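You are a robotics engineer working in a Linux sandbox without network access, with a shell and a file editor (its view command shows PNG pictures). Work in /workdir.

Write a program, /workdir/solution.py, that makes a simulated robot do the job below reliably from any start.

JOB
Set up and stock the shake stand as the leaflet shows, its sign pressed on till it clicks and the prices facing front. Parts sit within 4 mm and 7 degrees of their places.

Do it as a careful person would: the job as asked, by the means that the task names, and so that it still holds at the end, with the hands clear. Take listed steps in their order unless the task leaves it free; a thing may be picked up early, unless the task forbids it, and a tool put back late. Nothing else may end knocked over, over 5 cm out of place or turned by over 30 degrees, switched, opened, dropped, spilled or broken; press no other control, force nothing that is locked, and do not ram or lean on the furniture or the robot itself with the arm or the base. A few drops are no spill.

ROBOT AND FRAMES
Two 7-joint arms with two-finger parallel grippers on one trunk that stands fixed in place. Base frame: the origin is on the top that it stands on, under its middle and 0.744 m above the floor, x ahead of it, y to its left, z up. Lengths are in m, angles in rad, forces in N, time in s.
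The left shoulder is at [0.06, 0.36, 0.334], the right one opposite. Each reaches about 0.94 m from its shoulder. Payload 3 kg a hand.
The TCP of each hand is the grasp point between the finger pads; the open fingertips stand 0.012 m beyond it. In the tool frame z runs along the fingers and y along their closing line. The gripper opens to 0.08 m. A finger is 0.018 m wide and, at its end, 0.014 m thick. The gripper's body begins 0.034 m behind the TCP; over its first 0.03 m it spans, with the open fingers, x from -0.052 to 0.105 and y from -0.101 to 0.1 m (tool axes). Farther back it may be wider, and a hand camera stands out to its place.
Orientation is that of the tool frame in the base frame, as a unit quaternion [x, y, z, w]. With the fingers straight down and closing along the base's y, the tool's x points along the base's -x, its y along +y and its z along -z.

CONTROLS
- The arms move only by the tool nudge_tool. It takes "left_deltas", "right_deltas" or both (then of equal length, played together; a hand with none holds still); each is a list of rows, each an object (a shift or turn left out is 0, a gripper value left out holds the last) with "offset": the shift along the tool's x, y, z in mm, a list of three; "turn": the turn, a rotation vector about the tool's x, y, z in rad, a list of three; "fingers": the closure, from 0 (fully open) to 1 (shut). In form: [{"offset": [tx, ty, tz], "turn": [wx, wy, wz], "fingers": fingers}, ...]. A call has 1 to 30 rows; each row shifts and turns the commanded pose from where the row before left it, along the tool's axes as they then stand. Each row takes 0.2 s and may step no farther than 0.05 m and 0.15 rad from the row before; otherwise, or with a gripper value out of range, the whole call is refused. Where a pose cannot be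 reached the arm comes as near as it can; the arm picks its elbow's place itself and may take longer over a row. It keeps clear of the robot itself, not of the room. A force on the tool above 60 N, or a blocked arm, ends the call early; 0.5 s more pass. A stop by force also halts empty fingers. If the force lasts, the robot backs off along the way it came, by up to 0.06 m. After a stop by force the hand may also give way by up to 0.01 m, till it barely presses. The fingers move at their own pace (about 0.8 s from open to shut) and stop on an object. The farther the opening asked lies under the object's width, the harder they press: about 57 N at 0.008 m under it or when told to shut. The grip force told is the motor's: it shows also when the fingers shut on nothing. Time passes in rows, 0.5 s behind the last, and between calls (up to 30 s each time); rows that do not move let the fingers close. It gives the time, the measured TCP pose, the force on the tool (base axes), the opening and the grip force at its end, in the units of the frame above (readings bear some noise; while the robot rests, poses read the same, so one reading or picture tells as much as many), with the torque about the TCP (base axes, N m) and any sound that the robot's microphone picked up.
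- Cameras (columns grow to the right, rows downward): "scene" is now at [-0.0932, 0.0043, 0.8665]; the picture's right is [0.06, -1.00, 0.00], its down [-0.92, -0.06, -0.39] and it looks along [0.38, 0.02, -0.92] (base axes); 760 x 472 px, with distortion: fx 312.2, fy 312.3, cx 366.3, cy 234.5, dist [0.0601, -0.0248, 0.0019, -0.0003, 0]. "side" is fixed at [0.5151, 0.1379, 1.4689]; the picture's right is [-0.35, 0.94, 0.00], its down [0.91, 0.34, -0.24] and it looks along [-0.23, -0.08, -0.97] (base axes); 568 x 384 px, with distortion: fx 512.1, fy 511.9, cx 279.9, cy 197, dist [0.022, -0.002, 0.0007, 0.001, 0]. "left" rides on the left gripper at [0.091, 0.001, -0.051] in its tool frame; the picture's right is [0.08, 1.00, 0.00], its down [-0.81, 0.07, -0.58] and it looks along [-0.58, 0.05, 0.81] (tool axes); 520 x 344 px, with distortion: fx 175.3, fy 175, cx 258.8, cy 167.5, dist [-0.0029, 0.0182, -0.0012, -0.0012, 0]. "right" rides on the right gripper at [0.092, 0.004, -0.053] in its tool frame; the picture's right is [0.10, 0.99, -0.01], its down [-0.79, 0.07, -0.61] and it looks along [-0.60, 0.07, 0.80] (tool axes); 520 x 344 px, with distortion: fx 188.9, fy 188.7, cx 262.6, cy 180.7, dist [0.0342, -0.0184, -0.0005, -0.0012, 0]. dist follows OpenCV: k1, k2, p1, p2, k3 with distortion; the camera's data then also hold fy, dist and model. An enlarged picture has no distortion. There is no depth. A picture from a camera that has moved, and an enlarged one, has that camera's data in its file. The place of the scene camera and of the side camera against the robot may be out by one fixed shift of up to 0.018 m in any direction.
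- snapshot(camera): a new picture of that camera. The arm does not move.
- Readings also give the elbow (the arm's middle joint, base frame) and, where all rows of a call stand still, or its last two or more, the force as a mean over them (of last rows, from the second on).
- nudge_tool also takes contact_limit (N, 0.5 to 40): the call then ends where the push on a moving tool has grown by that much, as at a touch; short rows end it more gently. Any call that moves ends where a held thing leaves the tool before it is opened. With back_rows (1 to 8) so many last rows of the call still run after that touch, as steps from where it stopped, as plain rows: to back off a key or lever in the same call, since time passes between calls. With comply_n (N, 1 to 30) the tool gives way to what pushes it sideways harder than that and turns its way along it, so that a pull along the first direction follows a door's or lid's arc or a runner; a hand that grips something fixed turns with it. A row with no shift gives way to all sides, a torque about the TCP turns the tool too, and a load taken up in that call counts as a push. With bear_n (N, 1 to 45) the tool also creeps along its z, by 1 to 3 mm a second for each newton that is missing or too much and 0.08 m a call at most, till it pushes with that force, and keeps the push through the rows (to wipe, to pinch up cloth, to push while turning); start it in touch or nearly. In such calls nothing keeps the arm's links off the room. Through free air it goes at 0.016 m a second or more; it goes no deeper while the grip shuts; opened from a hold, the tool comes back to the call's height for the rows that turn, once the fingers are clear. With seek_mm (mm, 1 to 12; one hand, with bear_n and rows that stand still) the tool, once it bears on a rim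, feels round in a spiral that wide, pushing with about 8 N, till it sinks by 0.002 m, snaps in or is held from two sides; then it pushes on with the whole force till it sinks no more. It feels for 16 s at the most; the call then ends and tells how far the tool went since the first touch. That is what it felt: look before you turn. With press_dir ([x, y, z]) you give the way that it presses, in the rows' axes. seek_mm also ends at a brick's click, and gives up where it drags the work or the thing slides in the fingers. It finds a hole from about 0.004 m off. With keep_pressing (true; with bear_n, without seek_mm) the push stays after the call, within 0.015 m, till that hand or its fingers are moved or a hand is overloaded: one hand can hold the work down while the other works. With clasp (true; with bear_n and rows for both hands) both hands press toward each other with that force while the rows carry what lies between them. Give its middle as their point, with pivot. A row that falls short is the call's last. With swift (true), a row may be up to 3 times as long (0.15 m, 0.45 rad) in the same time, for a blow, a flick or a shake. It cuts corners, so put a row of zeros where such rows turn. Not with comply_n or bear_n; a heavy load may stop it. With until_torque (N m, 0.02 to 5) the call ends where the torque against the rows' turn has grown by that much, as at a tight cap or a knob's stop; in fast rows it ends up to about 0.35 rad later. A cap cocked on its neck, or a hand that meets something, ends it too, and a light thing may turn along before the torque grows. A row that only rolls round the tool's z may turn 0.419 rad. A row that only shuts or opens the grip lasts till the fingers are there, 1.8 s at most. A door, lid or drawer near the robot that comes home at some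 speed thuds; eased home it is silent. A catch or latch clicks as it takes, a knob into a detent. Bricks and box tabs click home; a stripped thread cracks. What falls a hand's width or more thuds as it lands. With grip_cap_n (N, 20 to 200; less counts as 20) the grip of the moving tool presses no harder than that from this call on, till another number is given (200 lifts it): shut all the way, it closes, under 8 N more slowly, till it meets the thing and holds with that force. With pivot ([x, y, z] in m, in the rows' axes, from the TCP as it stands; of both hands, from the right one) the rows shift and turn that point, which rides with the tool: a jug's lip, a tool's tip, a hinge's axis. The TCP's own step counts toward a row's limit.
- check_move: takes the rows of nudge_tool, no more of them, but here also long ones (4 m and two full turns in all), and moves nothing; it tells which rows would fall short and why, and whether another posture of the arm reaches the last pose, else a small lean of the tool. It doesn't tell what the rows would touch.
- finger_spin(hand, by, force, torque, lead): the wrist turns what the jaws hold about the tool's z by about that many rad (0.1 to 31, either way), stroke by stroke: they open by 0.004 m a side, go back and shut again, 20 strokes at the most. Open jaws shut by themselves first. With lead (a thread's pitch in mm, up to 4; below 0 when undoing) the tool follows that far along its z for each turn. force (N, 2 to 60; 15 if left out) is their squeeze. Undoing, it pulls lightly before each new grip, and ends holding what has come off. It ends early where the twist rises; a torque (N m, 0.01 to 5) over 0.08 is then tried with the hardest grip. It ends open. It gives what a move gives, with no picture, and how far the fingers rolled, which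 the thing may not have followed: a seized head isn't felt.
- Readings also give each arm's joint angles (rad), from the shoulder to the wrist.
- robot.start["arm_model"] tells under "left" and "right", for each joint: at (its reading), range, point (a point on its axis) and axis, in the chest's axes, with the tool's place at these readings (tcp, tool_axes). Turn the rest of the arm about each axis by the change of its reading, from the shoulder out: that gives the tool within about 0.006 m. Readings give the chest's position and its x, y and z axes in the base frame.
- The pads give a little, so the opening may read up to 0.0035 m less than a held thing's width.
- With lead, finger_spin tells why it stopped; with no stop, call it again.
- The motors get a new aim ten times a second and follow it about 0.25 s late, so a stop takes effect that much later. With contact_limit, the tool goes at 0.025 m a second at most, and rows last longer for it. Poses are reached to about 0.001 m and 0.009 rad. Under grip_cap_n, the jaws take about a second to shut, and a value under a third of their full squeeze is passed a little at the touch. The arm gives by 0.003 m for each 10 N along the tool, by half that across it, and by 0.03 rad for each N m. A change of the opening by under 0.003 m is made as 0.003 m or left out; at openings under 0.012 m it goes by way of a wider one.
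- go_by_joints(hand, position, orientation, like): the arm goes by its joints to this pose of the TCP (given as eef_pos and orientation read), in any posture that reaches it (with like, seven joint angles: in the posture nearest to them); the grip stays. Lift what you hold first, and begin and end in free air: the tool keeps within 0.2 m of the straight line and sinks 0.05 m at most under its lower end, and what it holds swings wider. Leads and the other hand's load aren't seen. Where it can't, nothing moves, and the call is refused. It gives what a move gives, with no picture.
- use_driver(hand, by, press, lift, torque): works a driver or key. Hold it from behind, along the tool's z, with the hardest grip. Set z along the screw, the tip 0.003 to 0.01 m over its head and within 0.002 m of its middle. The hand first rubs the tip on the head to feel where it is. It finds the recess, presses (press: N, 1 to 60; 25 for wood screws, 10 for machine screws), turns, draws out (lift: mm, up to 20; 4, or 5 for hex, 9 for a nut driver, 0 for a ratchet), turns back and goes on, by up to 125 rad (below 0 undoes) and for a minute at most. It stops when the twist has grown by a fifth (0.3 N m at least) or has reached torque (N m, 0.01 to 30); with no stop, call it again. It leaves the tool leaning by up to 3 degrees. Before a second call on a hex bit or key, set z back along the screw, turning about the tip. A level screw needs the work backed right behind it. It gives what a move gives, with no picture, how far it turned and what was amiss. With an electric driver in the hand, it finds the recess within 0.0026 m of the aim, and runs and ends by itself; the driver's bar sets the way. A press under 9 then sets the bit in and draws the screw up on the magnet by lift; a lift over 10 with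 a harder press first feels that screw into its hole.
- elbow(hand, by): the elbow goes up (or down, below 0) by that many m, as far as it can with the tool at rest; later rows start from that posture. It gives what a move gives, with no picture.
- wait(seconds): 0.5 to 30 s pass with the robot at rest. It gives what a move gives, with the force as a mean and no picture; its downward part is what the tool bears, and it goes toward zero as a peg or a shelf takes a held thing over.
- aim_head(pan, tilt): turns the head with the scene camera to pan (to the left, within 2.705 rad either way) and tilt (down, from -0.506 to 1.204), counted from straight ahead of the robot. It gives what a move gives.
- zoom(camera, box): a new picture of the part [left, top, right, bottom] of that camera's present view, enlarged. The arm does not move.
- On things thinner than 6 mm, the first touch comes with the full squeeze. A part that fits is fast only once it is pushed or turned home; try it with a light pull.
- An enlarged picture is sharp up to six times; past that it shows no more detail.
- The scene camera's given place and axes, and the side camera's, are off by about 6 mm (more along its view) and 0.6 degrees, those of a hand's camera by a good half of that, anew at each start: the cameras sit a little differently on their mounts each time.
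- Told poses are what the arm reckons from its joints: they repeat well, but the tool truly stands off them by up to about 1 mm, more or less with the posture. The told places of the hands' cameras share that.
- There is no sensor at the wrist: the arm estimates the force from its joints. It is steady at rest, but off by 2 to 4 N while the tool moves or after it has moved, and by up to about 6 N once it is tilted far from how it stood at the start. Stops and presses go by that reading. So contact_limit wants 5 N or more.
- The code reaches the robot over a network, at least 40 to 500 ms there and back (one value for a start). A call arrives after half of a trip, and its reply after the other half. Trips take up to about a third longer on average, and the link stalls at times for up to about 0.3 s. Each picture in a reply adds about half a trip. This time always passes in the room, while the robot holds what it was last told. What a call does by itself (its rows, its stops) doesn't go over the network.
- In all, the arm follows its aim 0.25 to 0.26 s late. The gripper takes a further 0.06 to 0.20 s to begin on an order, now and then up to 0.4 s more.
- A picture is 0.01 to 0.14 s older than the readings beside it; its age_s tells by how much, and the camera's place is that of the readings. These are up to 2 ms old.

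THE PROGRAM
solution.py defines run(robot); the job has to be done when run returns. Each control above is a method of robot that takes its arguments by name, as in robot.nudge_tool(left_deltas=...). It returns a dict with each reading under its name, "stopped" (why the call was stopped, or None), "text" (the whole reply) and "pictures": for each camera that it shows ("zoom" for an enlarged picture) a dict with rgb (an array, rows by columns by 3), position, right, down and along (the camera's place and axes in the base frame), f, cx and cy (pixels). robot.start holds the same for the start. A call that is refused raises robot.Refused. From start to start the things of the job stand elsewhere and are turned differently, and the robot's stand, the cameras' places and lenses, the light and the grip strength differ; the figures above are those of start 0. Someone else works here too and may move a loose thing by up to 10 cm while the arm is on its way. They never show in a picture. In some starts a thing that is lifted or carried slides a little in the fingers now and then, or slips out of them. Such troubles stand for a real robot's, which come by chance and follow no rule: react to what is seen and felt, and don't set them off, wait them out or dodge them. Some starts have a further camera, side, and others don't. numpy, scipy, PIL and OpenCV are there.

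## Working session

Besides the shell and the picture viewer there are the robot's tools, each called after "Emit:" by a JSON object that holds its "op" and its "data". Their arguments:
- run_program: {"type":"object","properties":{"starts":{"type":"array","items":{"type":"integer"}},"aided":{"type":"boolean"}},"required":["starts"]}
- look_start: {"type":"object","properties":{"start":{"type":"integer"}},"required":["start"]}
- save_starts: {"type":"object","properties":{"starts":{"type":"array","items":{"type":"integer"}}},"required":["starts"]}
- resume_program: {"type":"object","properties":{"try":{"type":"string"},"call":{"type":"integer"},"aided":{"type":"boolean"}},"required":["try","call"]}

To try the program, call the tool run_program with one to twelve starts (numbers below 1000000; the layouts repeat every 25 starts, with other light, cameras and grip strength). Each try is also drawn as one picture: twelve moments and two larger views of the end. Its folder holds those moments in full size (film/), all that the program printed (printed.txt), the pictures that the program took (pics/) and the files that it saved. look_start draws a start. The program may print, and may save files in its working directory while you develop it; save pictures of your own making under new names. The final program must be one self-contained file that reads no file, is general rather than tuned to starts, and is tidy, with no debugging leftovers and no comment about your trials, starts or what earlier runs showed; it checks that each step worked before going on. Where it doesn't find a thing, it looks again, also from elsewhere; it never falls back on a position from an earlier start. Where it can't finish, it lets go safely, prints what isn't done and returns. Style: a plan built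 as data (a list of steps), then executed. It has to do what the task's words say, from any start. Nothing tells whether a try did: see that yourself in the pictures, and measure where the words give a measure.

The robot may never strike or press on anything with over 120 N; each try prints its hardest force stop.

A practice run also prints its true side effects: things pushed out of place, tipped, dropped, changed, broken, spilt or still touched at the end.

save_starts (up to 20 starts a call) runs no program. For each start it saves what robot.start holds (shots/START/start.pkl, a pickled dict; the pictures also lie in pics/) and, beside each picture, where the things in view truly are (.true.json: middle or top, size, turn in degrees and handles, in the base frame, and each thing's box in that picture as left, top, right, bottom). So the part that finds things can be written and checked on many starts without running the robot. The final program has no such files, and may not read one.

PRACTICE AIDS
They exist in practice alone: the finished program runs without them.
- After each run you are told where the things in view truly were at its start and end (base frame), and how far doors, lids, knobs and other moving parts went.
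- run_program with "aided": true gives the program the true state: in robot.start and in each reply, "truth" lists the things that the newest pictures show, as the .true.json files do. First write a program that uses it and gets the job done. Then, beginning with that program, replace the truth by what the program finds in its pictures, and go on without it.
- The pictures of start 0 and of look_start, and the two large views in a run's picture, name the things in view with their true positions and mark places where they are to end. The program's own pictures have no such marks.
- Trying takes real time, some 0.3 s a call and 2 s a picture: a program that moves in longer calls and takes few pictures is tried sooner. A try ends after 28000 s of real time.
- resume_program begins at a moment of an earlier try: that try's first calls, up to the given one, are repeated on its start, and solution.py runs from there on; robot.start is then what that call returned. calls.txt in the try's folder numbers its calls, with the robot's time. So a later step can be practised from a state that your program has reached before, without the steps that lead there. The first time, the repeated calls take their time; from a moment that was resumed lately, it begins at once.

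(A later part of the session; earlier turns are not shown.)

Emit:
{"op": "run_program", "data": {"starts": [18,19,20,21,22,23,24,54,57,59,62]}}

```text
start 18: the program ran to its end; ended at 1012 s after 487 calls; force stops 0; side effects: none; picture: runs/034_start18/film.png
truly, at the start (base frame, m): stand base middle [0.173, -0.133, 0.021], turned 13.0 degrees; punched back panel middle [0.401, 0.23, 0.076], turned -77.0 degrees; lane divider middle [0.323, 0.345, 0.031], turned 103.0 degrees; lane divider middle [0.383, 0.091, 0.031], turned 103.0 degrees; price ticket middle [0.301, 0.206, 0.024], turned 103.0 degrees; shake bottle middle [0.205, -0.389, 0.058], turned -177.0 degrees; shake bottle middle [0.412, -0.569, 0.058], turned -153.0 degrees; price ticket middle [0.318, 0.136, 0.024], turned 103.0 degrees; shake bottle middle [0.44, -0.142, 0.058], turned 150.0 degrees; shake bottle middle [0.37, -0.443, 0.058], turned -7.0 degrees; price ticket middle [0.285, 0.277, 0.024], turned 103.0 degrees; shake bottle middle [0.448, -0.461, 0.058], turned -128.0 degrees; shake bottle middle [0.405, -0.335, 0.058], turned -165.0 degrees; header sign middle [0.358, 0.219, 0.031], turned 103.0 degrees; stand leaflet middle [0.636, -0.425, 0.133], turned -85.0 degrees; stapler arm middle [0.681, -0.78, 0.04], turned to -0.0 degrees (shut 0.0, open 9.0)
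truly, at the end (base frame, m): stand base middle [0.292, -0.102, 0.021], turned 14.0 degrees; punched back panel middle [0.276, -0.036, 0.084], turned -166.0 degrees; lane divider middle [0.32, -0.093, 0.039], turned 14.0 degrees; lane divider middle [0.264, -0.107, 0.039], turned 14.0 degrees; price ticket middle [0.252, -0.184, 0.031], turned 14.0 degrees; shake bottle middle [0.243, -0.14, 0.071], turned 139.0 degrees; shake bottle middle [0.228, -0.09, 0.071], turned -109.0 degrees; price ticket middle [0.308, -0.17, 0.031], turned 13.0 degrees; shake bottle middle [0.299, -0.127, 0.071], turned 134.0 degrees; shake bottle middle [0.286, -0.075, 0.071], turned -53.0 degrees; price ticket middle [0.366, -0.157, 0.031], turned 14.0 degrees; shake bottle middle [0.353, -0.111, 0.071], turned -88.0 degrees; shake bottle middle [0.342, -0.059, 0.071], turned -1.0 degrees; header sign middle [0.276, -0.036, 0.174], turned 14.0 degrees; purple-collared spray head middle [0.313, 0.638, 0.097], turned -86.0 degrees; orange trigger middle [0.38, 0.671, 0.143], turned to -0.0 degrees (shut 0.0, open 20.0)
truly, parts that move: stapler arm turns from 0 (shut) to 9 (open) degrees: -0 at the start, -0 to -0 on the way, -0 at the end; orange trigger turns from 0 (shut) to 20 (open) degrees: -0 at the start, -0 to -0 on the way, -0 at the end
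The stand is set up and stocked.

start 19: the program ran to its end; ended at 882 s after 467 calls; force stops 0; side effects: none; picture: runs/034_start19/film.png
truly, at the start (base frame, m): stand base middle [0.353, 0.153, 0.013], turned -80.0 degrees; punched back panel middle [0.401, 0.459, 0.067], turned -97.0 degrees; lane divider middle [0.37, 0.592, 0.023], turned 83.0 degrees; lane divider middle [0.337, 0.338, 0.023], turned 83.0 degrees; price ticket middle [0.302, 0.472, 0.016], turned 83.0 degrees; shake bottle middle [0.139, 0.147, 0.049], turned -131.0 degrees; shake bottle middle [0.299, -0.117, 0.049], turned 64.0 degrees; price ticket middle [0.293, 0.401, 0.016], turned 83.0 degrees; shake bottle middle [0.169, -0.027, 0.049], turned 157.0 degrees; shake bottle middle [0.358, -0.217, 0.049], turned 161.0 degrees; price ticket middle [0.311, 0.542, 0.016], turned 83.0 degrees; shake bottle middle [0.155, 0.044, 0.049], turned -75.0 degrees; shake bottle middle [0.397, -0.051, 0.049], turned -173.0 degrees; header sign middle [0.358, 0.464, 0.023], turned 83.0 degrees; stand leaflet middle [0.54, -0.228, 0.129], turned -97.0 degrees; calculator middle [0.588, 0.542, -0.001], turned -128.0 degrees
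truly, at the end (base frame, m): stand base middle [0.352, 0.153, 0.013], turned -80.0 degrees; punched back panel middle [0.418, 0.164, 0.074], turned -80.0 degrees; lane divider middle [0.349, 0.181, 0.031], turned 100.0 degrees; lane divider middle [0.359, 0.125, 0.031], turned -80.0 degrees; price ticket middle [0.302, 0.472, 0.016], turned 82.0 degrees; shake bottle middle [0.372, 0.214, 0.062], turned 180.0 degrees; shake bottle middle [0.299, -0.117, 0.049], turned 64.0 degrees; price ticket middle [0.292, 0.401, 0.016], turned 82.0 degrees; shake bottle middle [0.173, -0.087, 0.014], turned -128.0 degrees; shake bottle middle [0.358, -0.217, 0.049], turned 161.0 degrees; price ticket middle [0.311, 0.542, 0.016], turned 82.0 degrees; shake bottle middle [0.155, 0.044, 0.049], turned -75.0 degrees; shake bottle middle [0.397, -0.051, 0.049], turned -173.0 degrees; header sign middle [0.418, 0.164, 0.163], turned 100.0 degrees; yellow-collared spray head middle [0.35, 0.867, 0.089], turned -97.0 degrees; purple-collared spray head middle [0.42, 0.859, 0.089], turned -97.0 degrees
truly, parts that move: stapler arm turns from 0 (shut) to 9 (open) degrees: -0 at the start, -0 to -0 on the way, -0 at the end
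put in the back middle bottle: the bottle slipped out of the fingers
put in the back middle bottle: cannot find the bottles
put in the back middle bottle: cannot find the bottles
put in the back middle bottle: cannot find the bottles
put in the back middle bottle: cannot find the bottles
Not done: put in the back middle bottle; put in the back right bottle; put in the front left bottle; put in the front middle bottle; put in the front right bottle; put in the middle ticket; put in the left ticket; put in the right ticket; check the stand; take the hands clear.

start 20: the program ran to its end; ended at 987 s after 423 calls; force stops 0; side effects: none; picture: runs/034_start20/film.png
truly, at the start (base frame, m): stand base middle [0.527, 0.075, 0.015], turned 96.0 degrees; punched back panel middle [0.33, 0.192, 0.072], turned -96.0 degrees; lane divider middle [0.295, 0.331, 0.026], turned 84.0 degrees; lane divider middle [0.265, 0.065, 0.026], turned 84.0 degrees; price ticket middle [0.226, 0.204, 0.018], turned 84.0 degrees; shake bottle middle [0.372, -0.306, 0.053], turned 81.0 degrees; shake bottle middle [0.284, -0.118, 0.053], turned -164.0 degrees; price ticket middle [0.218, 0.13, 0.018], turned 84.0 degrees; shake bottle middle [0.154, -0.23, 0.053], turned 141.0 degrees; shake bottle middle [0.425, -0.084, 0.053], turned 84.0 degrees; price ticket middle [0.234, 0.278, 0.018], turned 84.0 degrees; shake bottle middle [0.21, -0.323, 0.053], turned 64.0 degrees; shake bottle middle [0.147, -0.064, 0.053], turned 67.0 degrees; header sign middle [0.285, 0.197, 0.026], turned 84.0 degrees; stand leaflet middle [0.598, -0.356, 0.132], turned -91.0 degrees; slotted block middle [0.28, 0.198, 0.0], turned -96.0 degrees
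truly, at the end (base frame, m): stand base middle [0.527, 0.075, 0.015], turned 96.0 degrees; punched back panel middle [0.457, 0.067, 0.08], turned -84.0 degrees; lane divider middle [0.521, 0.104, 0.034], turned 96.0 degrees; lane divider middle [0.528, 0.045, 0.034], turned 97.0 degrees; price ticket middle [0.226, 0.204, 0.018], turned 84.0 degrees; shake bottle middle [0.559, 0.019, 0.067], turned 117.0 degrees; shake bottle middle [0.506, 0.013, 0.067], turned -128.0 degrees; price ticket middle [0.218, 0.13, 0.018], turned 84.0 degrees; shake bottle middle [0.552, 0.078, 0.067], turned 117.0 degrees; shake bottle middle [0.499, 0.073, 0.067], turned 150.0 degrees; price ticket middle [0.234, 0.278, 0.018], turned 84.0 degrees; shake bottle middle [0.544, 0.134, 0.067], turned 130.0 degrees; shake bottle middle [0.491, 0.131, 0.067], turned 105.0 degrees; header sign middle [0.457, 0.067, 0.173], turned 97.0 degrees; yellow-collared spray head middle [0.334, 0.718, 0.091], turned -93.0 degrees; purple-collared spray head middle [0.403, 0.715, 0.091], turned -93.0 degrees
truly, parts that move: yellow trigger turns from 0 (shut) to 20 (open) degrees: -0 at the start, -0 to -0 on the way, -0 at the end
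put in the middle ticket: no hand can take the ticket to its place
put in the middle ticket: no hand can take the ticket to its place
put in the middle ticket: no hand can take the ticket to its place
put in the middle ticket: no hand can take the ticket to its place
put in the middle ticket: no hand can take the ticket to its place
Not done: put in the middle ticket; put in the left ticket; put in the right ticket; check the stand; take the hands clear.

start 21: the program ran to its end; ended at 763 s after 340 calls; force stops 0; side effects: none; picture: runs/034_start21/film.png
truly, at the start (base frame, m): stand base middle [0.24, -0.214, 0.019], turned 87.0 degrees; punched back panel middle [0.503, 0.02, 0.072], turned -115.0 degrees; lane divider middle [0.513, 0.155, 0.029], turned 65.0 degrees; lane divider middle [0.407, -0.074, 0.029], turned 65.0 degrees; price ticket middle [0.413, 0.062, 0.021], turned 65.0 degrees; shake bottle middle [0.362, -0.48, 0.054], turned 86.0 degrees; shake bottle middle [0.423, -0.582, 0.054], turned 162.0 degrees; price ticket middle [0.384, -0.002, 0.021], turned 65.0 degrees; shake bottle middle [0.281, -0.488, 0.054], turned 9.0 degrees; shake bottle middle [0.173, -0.674, 0.054], turned 1.0 degrees; price ticket middle [0.443, 0.126, 0.021], turned 65.0 degrees; shake bottle middle [0.275, -0.679, 0.054], turned 83.0 degrees; shake bottle middle [0.429, -0.379, 0.054], turned 117.0 degrees; header sign middle [0.464, 0.038, 0.029], turned 65.0 degrees; stand leaflet middle [0.61, -0.552, 0.136], turned -95.0 degrees; slotted block middle [0.46, 0.04, 0.005], turned -115.0 degrees
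truly, at the end (base frame, m): stand base middle [0.24, -0.214, 0.019], turned 87.0 degrees; punched back panel middle [0.174, -0.211, 0.079], turned -94.0 degrees; lane divider middle [0.239, -0.181, 0.049], turned 91.0 degrees; lane divider middle [0.237, -0.242, 0.036], turned 87.0 degrees; price ticket middle [0.413, 0.062, 0.021], turned 65.0 degrees; shake bottle middle [0.362, -0.48, 0.054], turned 86.0 degrees; shake bottle middle [0.423, -0.582, 0.054], turned 162.0 degrees; price ticket middle [0.384, -0.002, 0.021], turned 65.0 degrees; shake bottle middle [0.281, -0.488, 0.054], turned 9.0 degrees; shake bottle middle [0.173, -0.674, 0.054], turned 1.0 degrees; price ticket middle [0.443, 0.126, 0.021], turned 65.0 degrees; shake bottle middle [0.275, -0.679, 0.054], turned 83.0 degrees; shake bottle middle [0.429, -0.379, 0.054], turned 117.0 degrees; header sign middle [0.174, -0.211, 0.168], turned 87.0 degrees; yellow trigger middle [0.349, 0.535, 0.142], turned to -0.0 degrees (shut 0.0, open 20.0); yellow-collared spray head middle [0.347, 0.506, 0.095], turned -93.0 degrees
truly, parts that move: yellow trigger turns from 0 (shut) to 20 (open) degrees: -0 at the start, -0 to -0 on the way, -0 at the end; stapler arm turns from 0 (shut) to 9 (open) degrees: -0 at the start, -0 to -0 on the way, -0 at the end; blue trigger turns from 0 (shut) to 20 (open) degrees: -0 at the start, -0 to -0 on the way, -0 at the end
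put in the right divider: the divider slipped out of the fingers
put in the right divider: the divider is no longer where it was
put in the right divider: the divider is no longer where it was
put in the right divider: the divider is no longer where it was
put in the right divider: the divider is no longer where it was
Not done: put in the right divider; put in the back left bottle; put in the back middle bottle; put in the back right bottle; put in the front left bottle; put in the front middle bottle; put in the front right bottle; put in the middle ticket; put in the left ticket; put in the right ticket; check the stand; take the hands clear.

start 22: the program ran to its end; ended at 879 s after 441 calls; force stops 0; side effects: none; picture: runs/034_start22/film.png
truly, at the start (base frame, m): stand base middle [0.281, 0.116, 0.016], turned 176.0 degrees; punched back panel middle [0.452, 0.386, 0.07], turned -109.0 degrees; lane divider middle [0.449, 0.524, 0.026], turned 71.0 degrees; lane divider middle [0.363, 0.279, 0.026], turned 71.0 degrees; price ticket middle [0.356, 0.419, 0.019], turned 71.0 degrees; shake bottle middle [0.426, 0.031, 0.052], turned 40.0 degrees; shake bottle middle [0.297, -0.324, 0.052], turned 179.0 degrees; price ticket middle [0.332, 0.351, 0.019], turned 71.0 degrees; shake bottle middle [0.463, -0.12, 0.052], turned -116.0 degrees; shake bottle middle [0.373, -0.304, 0.052], turned 154.0 degrees; price ticket middle [0.38, 0.487, 0.019], turned 71.0 degrees; shake bottle middle [0.378, -0.153, 0.052], turned 7.0 degrees; shake bottle middle [0.213, -0.161, 0.052], turned -37.0 degrees; header sign middle [0.41, 0.4, 0.026], turned 71.0 degrees; stand leaflet middle [0.639, -0.26, 0.13], turned -93.0 degrees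; slotted block middle [0.406, 0.402, 0.001], turned -109.0 degrees
truly, at the end (base frame, m): stand base middle [0.343, 0.116, 0.016], turned 175.0 degrees; punched back panel middle [0.338, 0.048, 0.078], turned 175.0 degrees; lane divider middle [0.371, 0.111, 0.034], turned -4.0 degrees; lane divider middle [0.314, 0.116, 0.034], turned 175.0 degrees; price ticket middle [0.406, 0.181, 0.026], turned 175.0 degrees; shake bottle middle [0.397, 0.084, 0.066], turned 65.0 degrees; shake bottle middle [0.402, 0.135, 0.066], turned 175.0 degrees; price ticket middle [0.349, 0.185, 0.026], turned 175.0 degrees; shake bottle middle [0.344, 0.139, 0.066], turned -151.0 degrees; shake bottle middle [0.34, 0.089, 0.066], turned -151.0 degrees; price ticket middle [0.29, 0.19, 0.026], turned 176.0 degrees; shake bottle middle [0.283, 0.091, 0.066], turned 2.0 degrees; shake bottle middle [0.287, 0.143, 0.066], turned -102.0 degrees; header sign middle [0.338, 0.048, 0.169], turned -5.0 degrees; yellow-collared spray head middle [0.382, 0.821, 0.092], turned -93.0 degrees; purple-collared spray head middle [0.452, 0.817, 0.092], turned -93.0 degrees
The stand is set up and stocked.

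start 23: the program ran to its end; ended at 745 s after 411 calls; force stops 0; side effects: none; picture: runs/034_start23/film.png
truly, at the start (base frame, m): stand base middle [0.472, -0.032, 0.017], turned -162.0 degrees; punched back panel middle [0.3, 0.248, 0.077], turned -88.0 degrees; lane divider middle [0.241, 0.388, 0.029], turned 92.0 degrees; lane divider middle [0.252, 0.104, 0.029], turned 92.0 degrees; price ticket middle [0.189, 0.243, 0.021], turned 92.0 degrees; shake bottle middle [0.44, -0.447, 0.057], turned 65.0 degrees; shake bottle middle [0.349, -0.21, 0.057], turned -27.0 degrees; price ticket middle [0.192, 0.165, 0.021], turned -88.0 degrees; shake bottle middle [0.403, -0.551, 0.057], turned 23.0 degrees; shake bottle middle [0.243, -0.327, 0.057], turned -98.0 degrees; price ticket middle [0.186, 0.322, 0.021], turned 92.0 degrees; shake bottle middle [0.211, -0.19, 0.057], turned -6.0 degrees; shake bottle middle [0.403, -0.357, 0.057], turned 117.0 degrees; header sign middle [0.252, 0.246, 0.029], turned 92.0 degrees; stand leaflet middle [0.666, -0.41, 0.128], turned -85.0 degrees
truly, at the end (base frame, m): stand base middle [0.474, -0.032, 0.017], turned -162.0 degrees; punched back panel middle [0.497, -0.102, 0.086], turned -162.0 degrees; lane divider middle [0.445, -0.044, 0.037], turned -162.0 degrees; lane divider middle [0.505, -0.026, 0.037], turned 18.0 degrees; price ticket middle [0.511, 0.059, 0.029], turned -162.0 degrees; shake bottle middle [0.527, 0.011, 0.072], turned -97.0 degrees; shake bottle middle [0.544, -0.042, 0.072], turned -99.0 degrees; price ticket middle [0.451, 0.041, 0.029], turned -162.0 degrees; shake bottle middle [0.466, -0.009, 0.072], turned -109.0 degrees; shake bottle middle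 [0.483, -0.062, 0.072], turned -49.0 degrees; price ticket middle [0.389, 0.021, 0.029], turned -162.0 degrees; shake bottle middle [0.423, -0.081, 0.072], turned 12.0 degrees; shake bottle middle [0.404, -0.027, 0.072], turned 135.0 degrees; header sign middle [0.497, -0.102, 0.185], turned -162.0 degrees; yellow-collared spray head middle [0.248, 0.639, 0.091], turned -84.0 degrees; purple trigger middle [0.315, 0.675, 0.138], turned to -0.0 degrees (shut 0.0, open 20.0)
truly, parts that move: purple trigger turns from 0 (shut) to 20 (open) degrees: -0 at the start, -0 to -0 on the way, -0 at the end
The stand is set up and stocked.

start 24: the program ran to its end; ended at 590 s after 258 calls; force stops 0; side effects: none; picture: runs/034_start24/film.png
truly, at the start (base frame, m): stand base middle [0.278, 0.007, 0.022], turned -90.0 degrees; punched back panel middle [0.429, 0.338, 0.079], turned -105.0 degrees; lane divider middle [0.415, 0.482, 0.033], turned 75.0 degrees; lane divider middle [0.344, 0.222, 0.033], turned 75.0 degrees; price ticket middle [0.326, 0.366, 0.025], turned 75.0 degrees; shake bottle middle [0.298, -0.412, 0.06], turned 58.0 degrees; shake bottle middle [0.44, -0.101, 0.06], turned -86.0 degrees; price ticket middle [0.306, 0.294, 0.025], turned 75.0 degrees; shake bottle middle [0.38, -0.226, 0.06], turned -87.0 degrees; shake bottle middle [0.219, -0.169, 0.06], turned -147.0 degrees; price ticket middle [0.346, 0.439, 0.025], turned 75.0 degrees; shake bottle middle [0.308, -0.3, 0.06], turned 73.0 degrees; shake bottle middle [0.463, 0.065, 0.06], turned -177.0 degrees; header sign middle [0.384, 0.351, 0.033], turned 75.0 degrees; stand leaflet middle [0.591, -0.345, 0.12], turned -85.0 degrees; calculator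 middle [0.576, 0.431, 0.007], turned -109.0 degrees
truly, at the end (base frame, m): stand base middle [0.278, 0.007, 0.022], turned -90.0 degrees; punched back panel middle [0.429, 0.338, 0.079], turned -105.0 degrees; lane divider middle [0.415, 0.482, 0.033], turned 75.0 degrees; lane divider middle [0.344, 0.222, 0.033], turned 75.0 degrees; price ticket middle [0.326, 0.366, 0.025], turned 75.0 degrees; shake bottle middle [0.298, -0.412, 0.06], turned 58.0 degrees; shake bottle middle [0.44, -0.101, 0.06], turned -86.0 degrees; price ticket middle [0.306, 0.294, 0.025], turned 75.0 degrees; shake bottle middle [0.38, -0.226, 0.06], turned -87.0 degrees; shake bottle middle [0.219, -0.169, 0.06], turned -147.0 degrees; price ticket middle [0.346, 0.439, 0.025], turned 75.0 degrees; shake bottle middle [0.308, -0.3, 0.06], turned 73.0 degrees; shake bottle middle [0.463, 0.065, 0.06], turned -177.0 degrees; header sign middle [0.384, 0.351, 0.033], turned 75.0 degrees; yellow-collared spray head middle [0.276, 0.734, 0.097], turned -89.0 degrees; purple-collared spray head middle [0.346, 0.735, 0.097], turned -89.0 degrees
truly, parts that move: yellow trigger turns from 0 (shut) to 20 (open) degrees: -0 at the start, -0 to -0 on the way, -0 at the end
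find the leaflet: cannot find the leaflet
find the leaflet: cannot find the leaflet
find the leaflet: cannot find the leaflet
find the leaflet: cannot find the leaflet
find the leaflet: cannot find the leaflet
Not done: find the leaflet; find the base; read the leaflet; find the parts and the bottles; read the price tickets; see that the hands can get at the base; stand the back panel in the base; see that the hands can get at the tickets; press the sign on till it clicks; put in the left divider; put in the right divider; put in the back left bottle; put in the back middle bottle; put in the back right bottle; put in the front left bottle; put in the front middle bottle; put in the front right bottle; put in the middle ticket; put in the left ticket; put in the right ticket; check the stand; take the hands clear.

start 54: the program ran to its end; ended at 1075 s after 592 calls; force stops 0; side effects: none; picture: runs/034_start54/film.png
truly, at the start (base frame, m): stand base middle [0.184, 0.041, 0.017], turned -91.0 degrees; punched back panel middle [0.309, 0.353, 0.075], turned -106.0 degrees; lane divider middle [0.298, 0.499, 0.028], turned 74.0 degrees; lane divider middle [0.221, 0.236, 0.028], turned 74.0 degrees; price ticket middle [0.206, 0.383, 0.02], turned 74.0 degrees; shake bottle middle [0.459, 0.138, 0.056], turned 89.0 degrees; shake bottle middle [0.326, -0.208, 0.056], turned 3.0 degrees; price ticket middle [0.184, 0.31, 0.02], turned 74.0 degrees; shake bottle middle [0.104, -0.137, 0.056], turned 63.0 degrees; shake bottle middle [0.425, -0.206, 0.056], turned 102.0 degrees; price ticket middle [0.227, 0.456, 0.02], turned 74.0 degrees; shake bottle middle [0.465, -0.065, 0.056], turned -67.0 degrees; shake bottle middle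 [0.381, 0.052, 0.056], turned -124.0 degrees; header sign middle [0.264, 0.366, 0.028], turned 74.0 degrees; stand leaflet middle [0.631, -0.23, 0.136], turned -89.0 degrees
truly, at the end (base frame, m): stand base middle [0.307, 0.04, 0.017], turned -92.0 degrees; punched back panel middle [0.379, 0.037, 0.083], turned 88.0 degrees; lane divider middle [0.309, 0.009, 0.036], turned 89.0 degrees; lane divider middle [0.311, 0.07, 0.036], turned -92.0 degrees; price ticket middle [0.236, 0.104, 0.028], turned -92.0 degrees; shake bottle middle [0.284, 0.1, 0.07], turned 176.0 degrees; shake bottle middle [0.339, 0.099, 0.07], turned 62.0 degrees; price ticket middle [0.234, 0.043, 0.028], turned -92.0 degrees; shake bottle middle [0.284, 0.04, 0.07], turned 87.0 degrees; shake bottle middle [0.339, 0.038, 0.07], turned 131.0 degrees; price ticket middle [0.233, -0.02, 0.028], turned -92.0 degrees; shake bottle middle [0.279, -0.022, 0.07], turned -69.0 degrees; shake bottle middle [0.335, -0.024, 0.07], turned 25.0 degrees; header sign middle [0.379, 0.037, 0.178], turned 88.0 degrees; orange-collared spray head middle [0.424, 0.834, 0.092], turned -89.0 degrees; blue-collared spray head middle [0.493, 0.836, 0.092], turned -89.0 degrees
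truly, parts that move: stapler arm turns from 0 (shut) to 9 (open) degrees: -0 at the start, -0 to -0 on the way, -0 at the end
see that the hands can get at the base: the base did not come along
put in the middle ticket: the ticket slipped out of the fingers
The stand is set up and stocked.

start 57: the program ran to its end; ended at 1354 s after 635 calls; force stops 0; side effects: none; picture: runs/034_start57/film.png
truly, at the start (base frame, m): stand base middle [0.289, 0.181, 0.022], turned -88.0 degrees; punched back panel middle [0.294, 0.526, 0.082], turned -82.0 degrees; lane divider middle [0.22, 0.66, 0.034], turned 98.0 degrees; lane divider middle [0.261, 0.377, 0.034], turned 98.0 degrees; price ticket middle [0.183, 0.511, 0.025], turned 98.0 degrees; shake bottle middle [0.305, 0.023, 0.062], turned -52.0 degrees; shake bottle middle [0.446, 0.091, 0.062], turned 79.0 degrees; shake bottle middle [0.32, -0.081, 0.062], turned 157.0 degrees; shake bottle middle [0.364, -0.182, 0.062], turned -142.0 degrees; price ticket middle [0.172, 0.589, 0.025], turned 98.0 degrees; shake bottle middle [0.24, -0.186, 0.062], turned -66.0 degrees; shake bottle middle [0.162, 0.077, 0.062], turned -128.0 degrees; header sign middle [0.246, 0.52, 0.034], turned 98.0 degrees; stand leaflet middle [0.602, -0.161, 0.129], turned -85.0 degrees; slotted block middle [0.241, 0.519, 0.006], turned -82.0 degrees; calculator middle [0.499, 0.623, 0.006], turned -110.0 degrees
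truly, at the end (base frame, m): stand base middle [0.36, 0.139, 0.022], turned -88.0 degrees; punched back panel middle [0.435, 0.141, 0.091], turned 92.0 degrees; lane divider middle [0.362, 0.17, 0.042], turned 92.0 degrees; lane divider middle [0.365, 0.107, 0.042], turned -88.0 degrees; price ticket middle [0.282, 0.2, 0.034], turned -88.0 degrees; shake bottle middle [0.389, 0.203, 0.077], turned 41.0 degrees; shake bottle middle [0.332, 0.201, 0.077], turned 81.0 degrees; price ticket middle [0.285, 0.136, 0.034], turned -88.0 degrees; shake bottle middle [0.392, 0.138, 0.077], turned -171.0 degrees; shake bottle middle [0.335, 0.139, 0.077], turned -110.0 degrees; price ticket middle [0.286, 0.071, 0.034], turned -88.0 degrees; shake bottle middle [0.396, 0.077, 0.077], turned 56.0 degrees; shake bottle middle [0.338, 0.074, 0.077], turned 145.0 degrees; header sign middle [0.435, 0.141, 0.19], turned -88.0 degrees; yellow-collared spray head middle [0.205, 0.896, 0.096], turned -86.0 degrees; purple-collared spray head middle [0.275, 0.901, 0.096], turned -86.0 degrees
truly, parts that move: stapler arm turns from 0 (shut) to 9 (open) degrees: -0 at the start, -0 to -0 on the way, -0 at the end
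see that the hands can get at the base: the base did not come along
The stand is set up and stocked.

start 59: the program ran to its end; ended at 719 s after 299 calls; force stops 0; side effects: none; picture: runs/034_start59/film.png
truly, at the start (base frame, m): stand base middle [0.281, 0.098, 0.014], turned -125.0 degrees; punched back panel middle [0.355, 0.39, 0.069], turned -89.0 degrees; lane divider middle [0.304, 0.52, 0.025], turned 91.0 degrees; lane divider middle [0.308, 0.258, 0.025], turned 91.0 degrees; price ticket middle [0.253, 0.388, 0.017], turned 91.0 degrees; shake bottle middle [0.352, -0.11, 0.051], turned -148.0 degrees; shake bottle middle [0.269, -0.128, 0.051], turned -152.0 degrees; price ticket middle [0.254, 0.316, 0.017], turned 91.0 degrees; shake bottle middle [0.13, -0.077, 0.051], turned 160.0 degrees; shake bottle middle [0.35, -0.226, 0.051], turned 82.0 degrees; price ticket middle [0.252, 0.461, 0.017], turned 91.0 degrees; shake bottle middle [0.448, -0.262, 0.051], turned 92.0 degrees; shake bottle middle [0.353, -0.378, 0.051], turned -115.0 degrees; header sign middle [0.311, 0.389, 0.025], turned 91.0 degrees; stand leaflet middle [0.609, -0.272, 0.126], turned -92.0 degrees
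truly, at the end (base frame, m): stand base middle [0.371, 0.066, 0.014], turned -125.0 degrees; punched back panel middle [0.428, 0.026, 0.077], turned 55.0 degrees; lane divider middle [0.304, 0.52, 0.025], turned 91.0 degrees; lane divider middle [0.308, 0.258, 0.025], turned 91.0 degrees; price ticket middle [0.253, 0.388, 0.017], turned 91.0 degrees; shake bottle middle [0.521, 0.218, 0.051], turned -114.0 degrees; shake bottle middle [0.269, -0.128, 0.051], turned -152.0 degrees; price ticket middle [0.254, 0.316, 0.017], turned 91.0 degrees; shake bottle middle [0.13, -0.077, 0.051], turned 160.0 degrees; shake bottle middle [0.35, -0.226, 0.051], turned 82.0 degrees; price ticket middle [0.252, 0.461, 0.017], turned 91.0 degrees; shake bottle middle [0.448, -0.262, 0.051], turned 92.0 degrees; shake bottle middle [0.353, -0.378, 0.051], turned -115.0 degrees; header sign middle [0.479, 0.382, -0.005], turned 72.0 degrees; purple-collared spray head middle [0.371, 0.816, 0.09], turned -90.0 degrees; orange-collared spray head middle [0.441, 0.816, 0.09], turned -90.0 degrees
truly, parts that move: stapler arm turns from 0 (shut) to 9 (open) degrees: -0 at the start, -0 to -0 on the way, -0 at the end
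press the sign on till it clicks: the left arm was stopped: stopped (left hand): the held thing left the tool; the commanded pose is now the measured one
press the sign on till it clicks: the sign is no longer where it was
press the sign on till it clicks: the sign is no longer where it was
press the sign on till it clicks: the sign is no longer where it was
press the sign on till it clicks: the sign is no longer where it was
Not done: press the sign on till it clicks; put in the left divider; put in the right divider; put in the back left bottle; put in the back middle bottle; put in the back right bottle; put in the front left bottle; put in the front middle bottle; put in the front right bottle; put in the middle ticket; put in the left ticket; put in the right ticket; check the stand; take the hands clear.

start 62: the program ran to its end; ended at 1152 s after 578 calls; force stops 0; side effects: none; picture: runs/034_start62/film.png
truly, at the start (base frame, m): stand base middle [0.161, 0.12, 0.022], turned -95.0 degrees; punched back panel middle [0.446, 0.28, 0.083], turned -93.0 degrees; lane divider middle [0.4, 0.426, 0.034], turned 87.0 degrees; lane divider middle [0.385, 0.14, 0.034], turned 87.0 degrees; price ticket middle [0.334, 0.286, 0.025], turned 87.0 degrees; shake bottle middle [0.304, -0.222, 0.063], turned -122.0 degrees; shake bottle middle [0.198, -0.186, 0.063], turned -119.0 degrees; price ticket middle [0.33, 0.206, 0.025], turned 87.0 degrees; shake bottle middle [0.479, -0.208, 0.063], turned 56.0 degrees; shake bottle middle [0.445, -0.018, 0.063], turned -24.0 degrees; price ticket middle [0.338, 0.365, 0.025], turned 87.0 degrees; shake bottle middle [0.246, -0.317, 0.063], turned -35.0 degrees; shake bottle middle [0.352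, 0.032, 0.063], turned 138.0 degrees; header sign middle [0.398, 0.283, 0.034], turned 87.0 degrees; stand leaflet middle [0.63, -0.257, 0.123], turned -89.0 degrees; slotted block middle [0.392, 0.283, 0.006], turned -93.0 degrees
truly, at the end (base frame, m): stand base middle [0.309, 0.0, 0.022], turned -95.0 degrees; punched back panel middle [0.384, -0.007, 0.091], turned -95.0 degrees; lane divider middle [0.315, 0.032, 0.042], turned 85.0 degrees; lane divider middle [0.309, -0.031, 0.042], turned 85.0 degrees; price ticket middle [0.238, 0.072, 0.034], turned -95.0 degrees; shake bottle middle [0.346, 0.061, 0.077], turned -68.0 degrees; shake bottle middle [0.29, 0.067, 0.077], turned -7.0 degrees; price ticket middle [0.233, 0.008, 0.034], turned -95.0 degrees; shake bottle middle [0.283, 0.003, 0.077], turned 81.0 degrees; shake bottle middle [0.341, -0.002, 0.077], turned 1.0 degrees; price ticket middle [0.226, -0.057, 0.034], turned -95.0 degrees; shake bottle middle [0.275, -0.062, 0.077], turned 109.0 degrees; shake bottle middle [0.336, -0.068, 0.077], turned -140.0 degrees; header sign middle [0.384, -0.007, 0.191], turned 85.0 degrees; orange-collared spray head middle [0.42, 0.809, 0.096], turned -88.0 degrees; orange trigger middle [0.419, 0.837, 0.142], turned to -0.0 degrees (shut 0.0, open 20.0)
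truly, parts that move: stapler arm turns from 0 (shut) to 9 (open) degrees: -0 at the start, -0 to -0 on the way, -0 at the end; orange trigger turns from 0 (shut) to 20 (open) degrees: -0 at the start, -0 to -0 on the way, -0 at the end
find the base: the left arm was stopped: stopped (right hand): the arm was blocked; the commanded pose is now the measured one
The stand is set up and stocked.
```

```bash
cd /workdir && cat dev/odd.sh; cat dev/hooks.py; head -c 2500 runs/034_start24/log.txt
```

```text
#!/bin/sh
# unusual log lines
for r in "$@"; do echo "## $r"; grep -v "sits -> False -\|measure panel \[\]\|measure sign \[\]" $r/log.txt | grep "False\|PRINT\|HOLD\|ROUTE\|DRAG\|SHOVE\|REFUSED\| ! \| ? \|VIA\|CRASH\|shift_to" | grep -v "snap$" | cut -c1-${W:-170}; done


import pickle,time,traceback
KIND={'stand base':'base','punched back panel':'panel','header sign':'sign','lane divider':'divider','price ticket':'ticket','shake bottle':'bottle','slotted block':'rack'}
TRUTHF=open('truth.txt','w');SWINGS=open('swings.txt','w');LOGF=open('log.txt','w');DEV={'n':0,'t':0,'truth':[],'t0':time.time()}
def log(*a): print('[%d|%.0f|%.0f]'%(DEV.get('calls',0),DEV['t'],time.time()-DEV['t0']),*a,file=LOGF,flush=True)
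def rnd(a,k=1): return np.round(np.asarray(a,float),k).tolist()
_call=Rig.call
def call(self,control,**k):
    DEV['calls']=DEV.get('calls',0)+1
    if control=='go_by_joints': q0=self.joints(k['hand'])
    try: r=_call(self,control,**k)
    except Trouble as e:
        log('   REFUSED',e,*((k['hand'],q0.tolist(),rnd(k['like'],3)) if control=='go_by_joints' else ()));raise
    if control=='go_by_joints':
        print(k['hand'],q0.tolist(),rnd(k['like'],3),round(r['t']-DEV['t'],1),file=SWINGS,flush=True)
        if np.abs(self.joints(k['hand'])-k['like']).max()>0.12: log('   ODD POSTURE',k['hand'],q0.tolist(),rnd(k['like'],3),self.joints(k['hand']).tolist())
    DEV['t']=r.get('t',DEV['t'])
    if control in('zoom','snapshot'):
        DEV['truth']=r.get('truth') or []
        for t in DEV['truth']:
            if 'size' in t:
                L=DEV.setdefault('seen',{}).setdefault(t['name'],[])
                if not any(np.linalg.norm(np.subtract(c,t['centre']))<0.004 for c in L): L.append(t['centre']);print(DEV['calls'],round(DEV['t']),t['name'],t['centre'],t['yaw'],t['tilt'],file=TRUTHF,flush=True)
    if control=='nudge_tool' and ('near' in r['text'] or 'short' in r['text']): log('   ?',[l[:200] for l in r['text'].split(chr(10)) if 'short' in l or 'near' in l])
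    if r.get('stopped') or r.get('heard'): log('   !',control,(r.get('stopped') or '')[:200].replace('the force on the tool changed by as much as was asked','touch').split('; the commanded')[0],r.get('heard'))
    return r
Rig.call=call
_picture=Scene.picture
def picture(self,camera,*a,**k):
    v=_picture(self,camera,*a,**k);DEV['n']+=1;v.n=DEV['n']
    d={k:x for k,x in v.__dict__.items() if k not in('image','covers')};d['covers']=[s.__dict__ for s in v.covers];self.solids()
    pickle.dump(dict(view=d,truth=DEV['truth'],scale=self.scale,table=self.table,things=[{k:x for k,x in t.__dict__.items() if k in('kind','pose','flavour')} for t in self.things],state={k:v for k,v in self.rig.readings.items() if k not in('pictures','arm_model','truth')}),open('p%03d.pkl'%v.n,'wb'))
    return v
Scene.picture=picture
def true_error(thing,scale):
    c=[t for t in DEV['truth'] if KIND.get(t['name'])==thing.kind and 'size' in t]
    if not c: return ''
    M=thing.pose@shift(z=thing.shape.height*scale*MM/2)
    t=min(c,key=lambda t:np.linalg.norm(t['centre']-M[:3,3]))
    return 'TRUE %s yaw %.1f tilt %s'%(rnd(apply(inverse(M),t['centre'])/MM),(t['yaw']-np.degrees(yaw_of(M))+45)%90-45,t['tilt'])
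_fit=fit
def fit(*a,**k):
    DEV['fit']=_fit(*a,**k);return DEV['fit']
_measure=Scene.measure
def measure(self,thing,views,*a,**k):
    self.solids();old=thing.pose;ok=_measure(self,thing,views,*a,**k);d=inverse(old)@DEV['fit'].pose
    log('  measure',thing.kind,[v.n for v in views],ok,'%.2f/%.2f'%(DEV['fit'].share,DEV['fit'].firmness),'moved',rnd(d[:3,3]/MM),rnd(np.degrees(rotation_vector(d))),true_error(thing,self.scale))
    return ok
Scene.measure=measure

def wrap(owner,name,before=None,after=None):
    f=getattr(owner,name) if isinstance(owner,type) else owner[name]
    def g(*a,**k):
        if before: log(name,*before(*a,**k))
        r=f(*a,**k)
        if after: log(name,'->',*after(r,*a,**k))
        return r
    setattr(owner,name,g) if isinstance(owner,type) else owner.__setitem__(name,g)
_print=print
def print(*a,**k):
    _print(*a,**k)
    if 'file' not in k: log('PRINT',*a)
def P(p): return rnd(p[:3,3]/MM,0),round(np.degrees(yaw_of(p)))
class Pick(pickle.Pickler):
    def persistent_id(s,o):
        if isinstance(o,type) and o.__name__ in globals() and globals()[o.__name__] is o and o.__module__==Job.__module__: return o.__name__
        if isinstance(o,Rig): return 'RIG'
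def verdict(robot):
    sc=DEV['job'].scene;T=robot.snapshot(camera='scene').get('truth');out=[];worst=0
    if not T: return
    for seat in stand_seats():
        t=Thing(seat.kind,np.eye(4));seat.settle(sc,t);M=t.spot.ideal@shift(z=t.shape.height*sc.scale*MM/2)
        c=min([x for x in T if KIND.get(x['name'])==seat.kind and 'size' in x] or [dict(centre=[9,9,9],yaw=0,tilt=0)],key=lambda x:np.linalg.norm(x['centre']-M[:3,3]))
        d=apply(inverse(M),c['centre'])/MM;n=360/t.shape.turns;a=0 if seat.kind=='bottle' else (c['yaw']-np.degrees(yaw_of(M))+n/2)%n-n/2
        if seat.kind=='divider': a=(a+45)%90-45
        worst=max(worst,np.linalg.norm(d))
        if np.linalg.norm(d)>2.8 or abs(a)>4 or c['tilt']>4: out.append('%s %s %.0f %s'%(seat.name,rnd(d,1),a,c['tilt']))
    print('VERDICT worst %.1f'%worst,*out[:3])
def save_state(j,s):
    DEV['job']=j
    v=j.survey.views;j.survey.views=[]
    try: Pick(open('state%04d.pkl'%DEV.get('calls',0),'wb')).dump((s.title,j))
    finally: j.survey.views=v
    return ['=====',s.title]
def load_state(robot,path):
    rig=Rig(robot)
    class U(pickle.Unpickler):
        def persistent_load(s,n): return rig if n=='RIG' else globals()[n]
    return U(open(path,'rb')).load()
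wrap(globals(),'carry_out',save_state)
wrap(globals(),'hunt',None,lambda r,v,kind,*a:[kind,[('%.2f'%c,*P(p)[0][:2]) for c,p,s in r[:8]]])
wrap(globals(),'next_move',None,lambda m,sc,parts,spot:[m.hand,m.part.kind,m.part.flavour,'cost %.2f grip %.2f'%(m.cost,m.grip.cost),'direct' if m.spot is spot else ('VIA',P(m.spot.pose))])
wrap(Survey,'fit_support',None,lambda f,s,v,*a:[v.n,'%.2f'%f.share,P(f.pose),'%.3f'%f.scale])
wrap(Survey,'read_ticket',None,lambda r,s,t,v:[r,round(np.degrees(yaw_of(t.pose))),[x['yaw'] for x in DEV['truth'] if x['name']=='price ticket' and 'size' in x and np.hypot(*(x['centre']-t.pose[:3,3])[:2])<0.02]])
wrap(globals(),'route_to_better_place',None,lambda r,sc,seats:[P(sc.the('base').pose),'ROUTE'*(len(r)>1),rnd(r[1:,:2]/MM,0)])
wrap(Handler,'drag',lambda s,m:['DRAG',m.hand,m.part.kind,P(m.part.stack[0].pose),P(m.spot.pose),rnd(m.grip.pose[:3,3]/MM,0),'%.1f'%m.cost])
wrap(Survey,'locate',None,lambda r,s,t,p:['LOCATE',t.kind,r,P(t.pose)])
wrap(Handler,'shove',lambda s,m:['SHOVE',m.part.kind])
wrap(Job,'sits',None,lambda r,j,seat,v:[r,rnd(np.multiply(miss_of(j.scene,seat.parts(j.scene)[0]),(1000,57.3))) if seat.parts(j.scene)[0].seat else '-'])
wrap(Survey,'calibrate',None,lambda r,s:[s.scene.scale,s.scene.table,{h:(rnd(m[:3,3]/MM),rnd(rotation_vector(m)*1000)) for h,m in s.scene.mounts.items()}])
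wrap(Survey,'read_leaflet',None,lambda r,s:['%.2f'%DEV['fit'].share,rnd(np.exp(s.lane_colours),0),list(s.scene.stock.values())])
wrap(Survey,'name_flavours',None,lambda r,s,parts,c,f:[(p.flavour,P(p.pose),rnd(x,2)) for p,x in zip(parts,c)])
wrap(Handler,'sink',None,lambda r,s,h,mouth,tool,b:[r,'left',rnd((s.rig.pose(h)-tool)[:3,3]@s.scene.the('base').pose[:3,:3]/MM),'open',s.rig.opening(h),'F',s.rig.readings[h+'_contact_force']])
wrap(Handler,'grasp',None,lambda r,s,m:[s.rig.opening(m.hand),'%.4f'%m.grip.width,s.rig.readings[m.hand+'_grip_force']])
wrap(Handler,'shift_to',None,lambda r,s,h,sp:[s.rig.readings[h+'_contact_force'],s.rig.readings[h+'_moment'],rnd((s.rig.pose(h)@inverse(s.scene.held[h][1].pose)-sp.ideal)[:3,3]/MM)])
wrap(Handler,'measure_hold',lambda s,h:['HOLD'])
_run=run
def run(robot):
    try:
        if 'RESUME' in globals():
            title,job=load_state(robot,RESUME);plan=make_plan();plan=plan[[s.title for s in plan].index(title):]
            globals()['make_plan']=lambda:plan;Job.__init__=lambda s,r:s.__dict__.update(job.__dict__)
        _run(robot);verdict(robot)
    except Exception: log('CRASH',traceback.format_exc())
[2|0|1] carry_out ===== draw the hands in
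[4|5|4] carry_out ===== find the leaflet
[21|33|43] hunt -> leaflet [('0.36', 257.0, -174.0), ('0.36', 341.0, -8.0), ('0.35', 177.0, 17.0)]
[32|57|85] hunt -> leaflet [('0.36', 190.0, -14.0), ('0.35', 235.0, -177.0), ('0.33', 311.0, -156.0)]
[36|73|95]    ODD POSTURE right [-2.154, 0.649, 1.58, 1.539, 0.424, 1.185, -0.075] [-2.281, 1.061, 1.906, 1.74, 1.069, 1.159, -0.318] [-2.409, 0.372, 1.492, 1.717, 1.716, 1.742, -0.405]
[54|107|138] hunt -> leaflet [('0.34', 186.0, -34.0), ('0.34', 256.0, -169.0), ('0.31', 220.0, 70.0)]
[54|107|139] PRINT find the leaflet: cannot find the leaflet
[71|146|181] hunt -> leaflet [('0.36', 229.0, -180.0), ('0.35', 343.0, -8.0), ('0.34', 178.0, 13.0)]
[82|171|235] hunt -> leaflet [('0.35', 190.0, -17.0), ('0.35', 235.0, -175.0), ('0.33', 312.0, -155.0)]
[86|188|252]    ODD POSTURE right [-2.152, 0.656, 1.587, 1.536, 0.415, 1.189, -0.065] [-2.283, 1.06, 1.908, 1.742, 1.069, 1.158, -0.32] [-2.419, 0.463, 1.567, 1.714, 1.632, 1.665, -0.412]
[104|221|344] hunt -> leaflet [('0.34', 255.0, -172.0), ('0.34', 185.0, -32.0), ('0.32', 320.0, -144.0)]
[104|221|346] PRINT find the leaflet: cannot find the leaflet
[122|264|399] hunt -> leaflet [('0.36', 227.0, -181.0), ('0.36', 342.0, -8.0), ('0.34', 178.0, 10.0)]
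[133|289|450] hunt -> leaflet [('0.35', 190.0, -14.0), ('0.35', 234.0, -174.0), ('0.33', 338.0, -130.0)]
[137|305|464]    ODD POSTURE right [-2.152, 0.649, 1.578, 1.538, 0.433, 1.187, -0.072] [-2.284, 1.06, 1.909, 1.741, 1.07, 1.158, -0.32] [-2.428, 0.482, 1.59, 1.716, 1.614, 1.646, -0.408]
[155|339|535] hunt -> leaflet [('0.33', 184.0, -26.0), ('0.33', 256.0, -172.0), ('0.32', 222.0, 70.0)]
[155|339|536] PRINT find the leaflet: cannot find the leaflet
[172|380|578] hunt -> leaflet [('0.36', 257.0, -171.0), ('0.35', 342.0, -10.0), ('0.35', 172.0, 15.0)]
[183|407|627] hunt -> leaflet [('0.36', 191.0, -16.0), ('0.35', 234.0, -176.0), ('0.33', 376.0, -77.0)]
[187|424|640]    ODD POSTURE right [-2.152, 0.654, 1.58, 1.538, 0.424, 1.19, -0.077] [-2.284, 1.059, 1.909, 1.743, 1.069, 1.156, -0.32] [-2.424, 0.459, 1.571, 1.716, 1.632, 1.662, -0.41]
[205|457|680] hunt -> leaflet [('0.34', 186.0, -35.0), ('0.34', 256.0, -171.0), ('0.32', 221.0, 72.0)]
[205|457|680] PRINT find the leaflet: cannot find the leaflet
[222|497|710] hunt -> leaflet [('0.36', 258.0, -172.0), ('0.36', 344.0, -8.0), ('0.35', 177.0, 15.0)]
[233|523|731] hunt -> leaflet [('0.36', 189.0, -16.0), ('0.35', 236.0, -177.0), ('0.34'
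```

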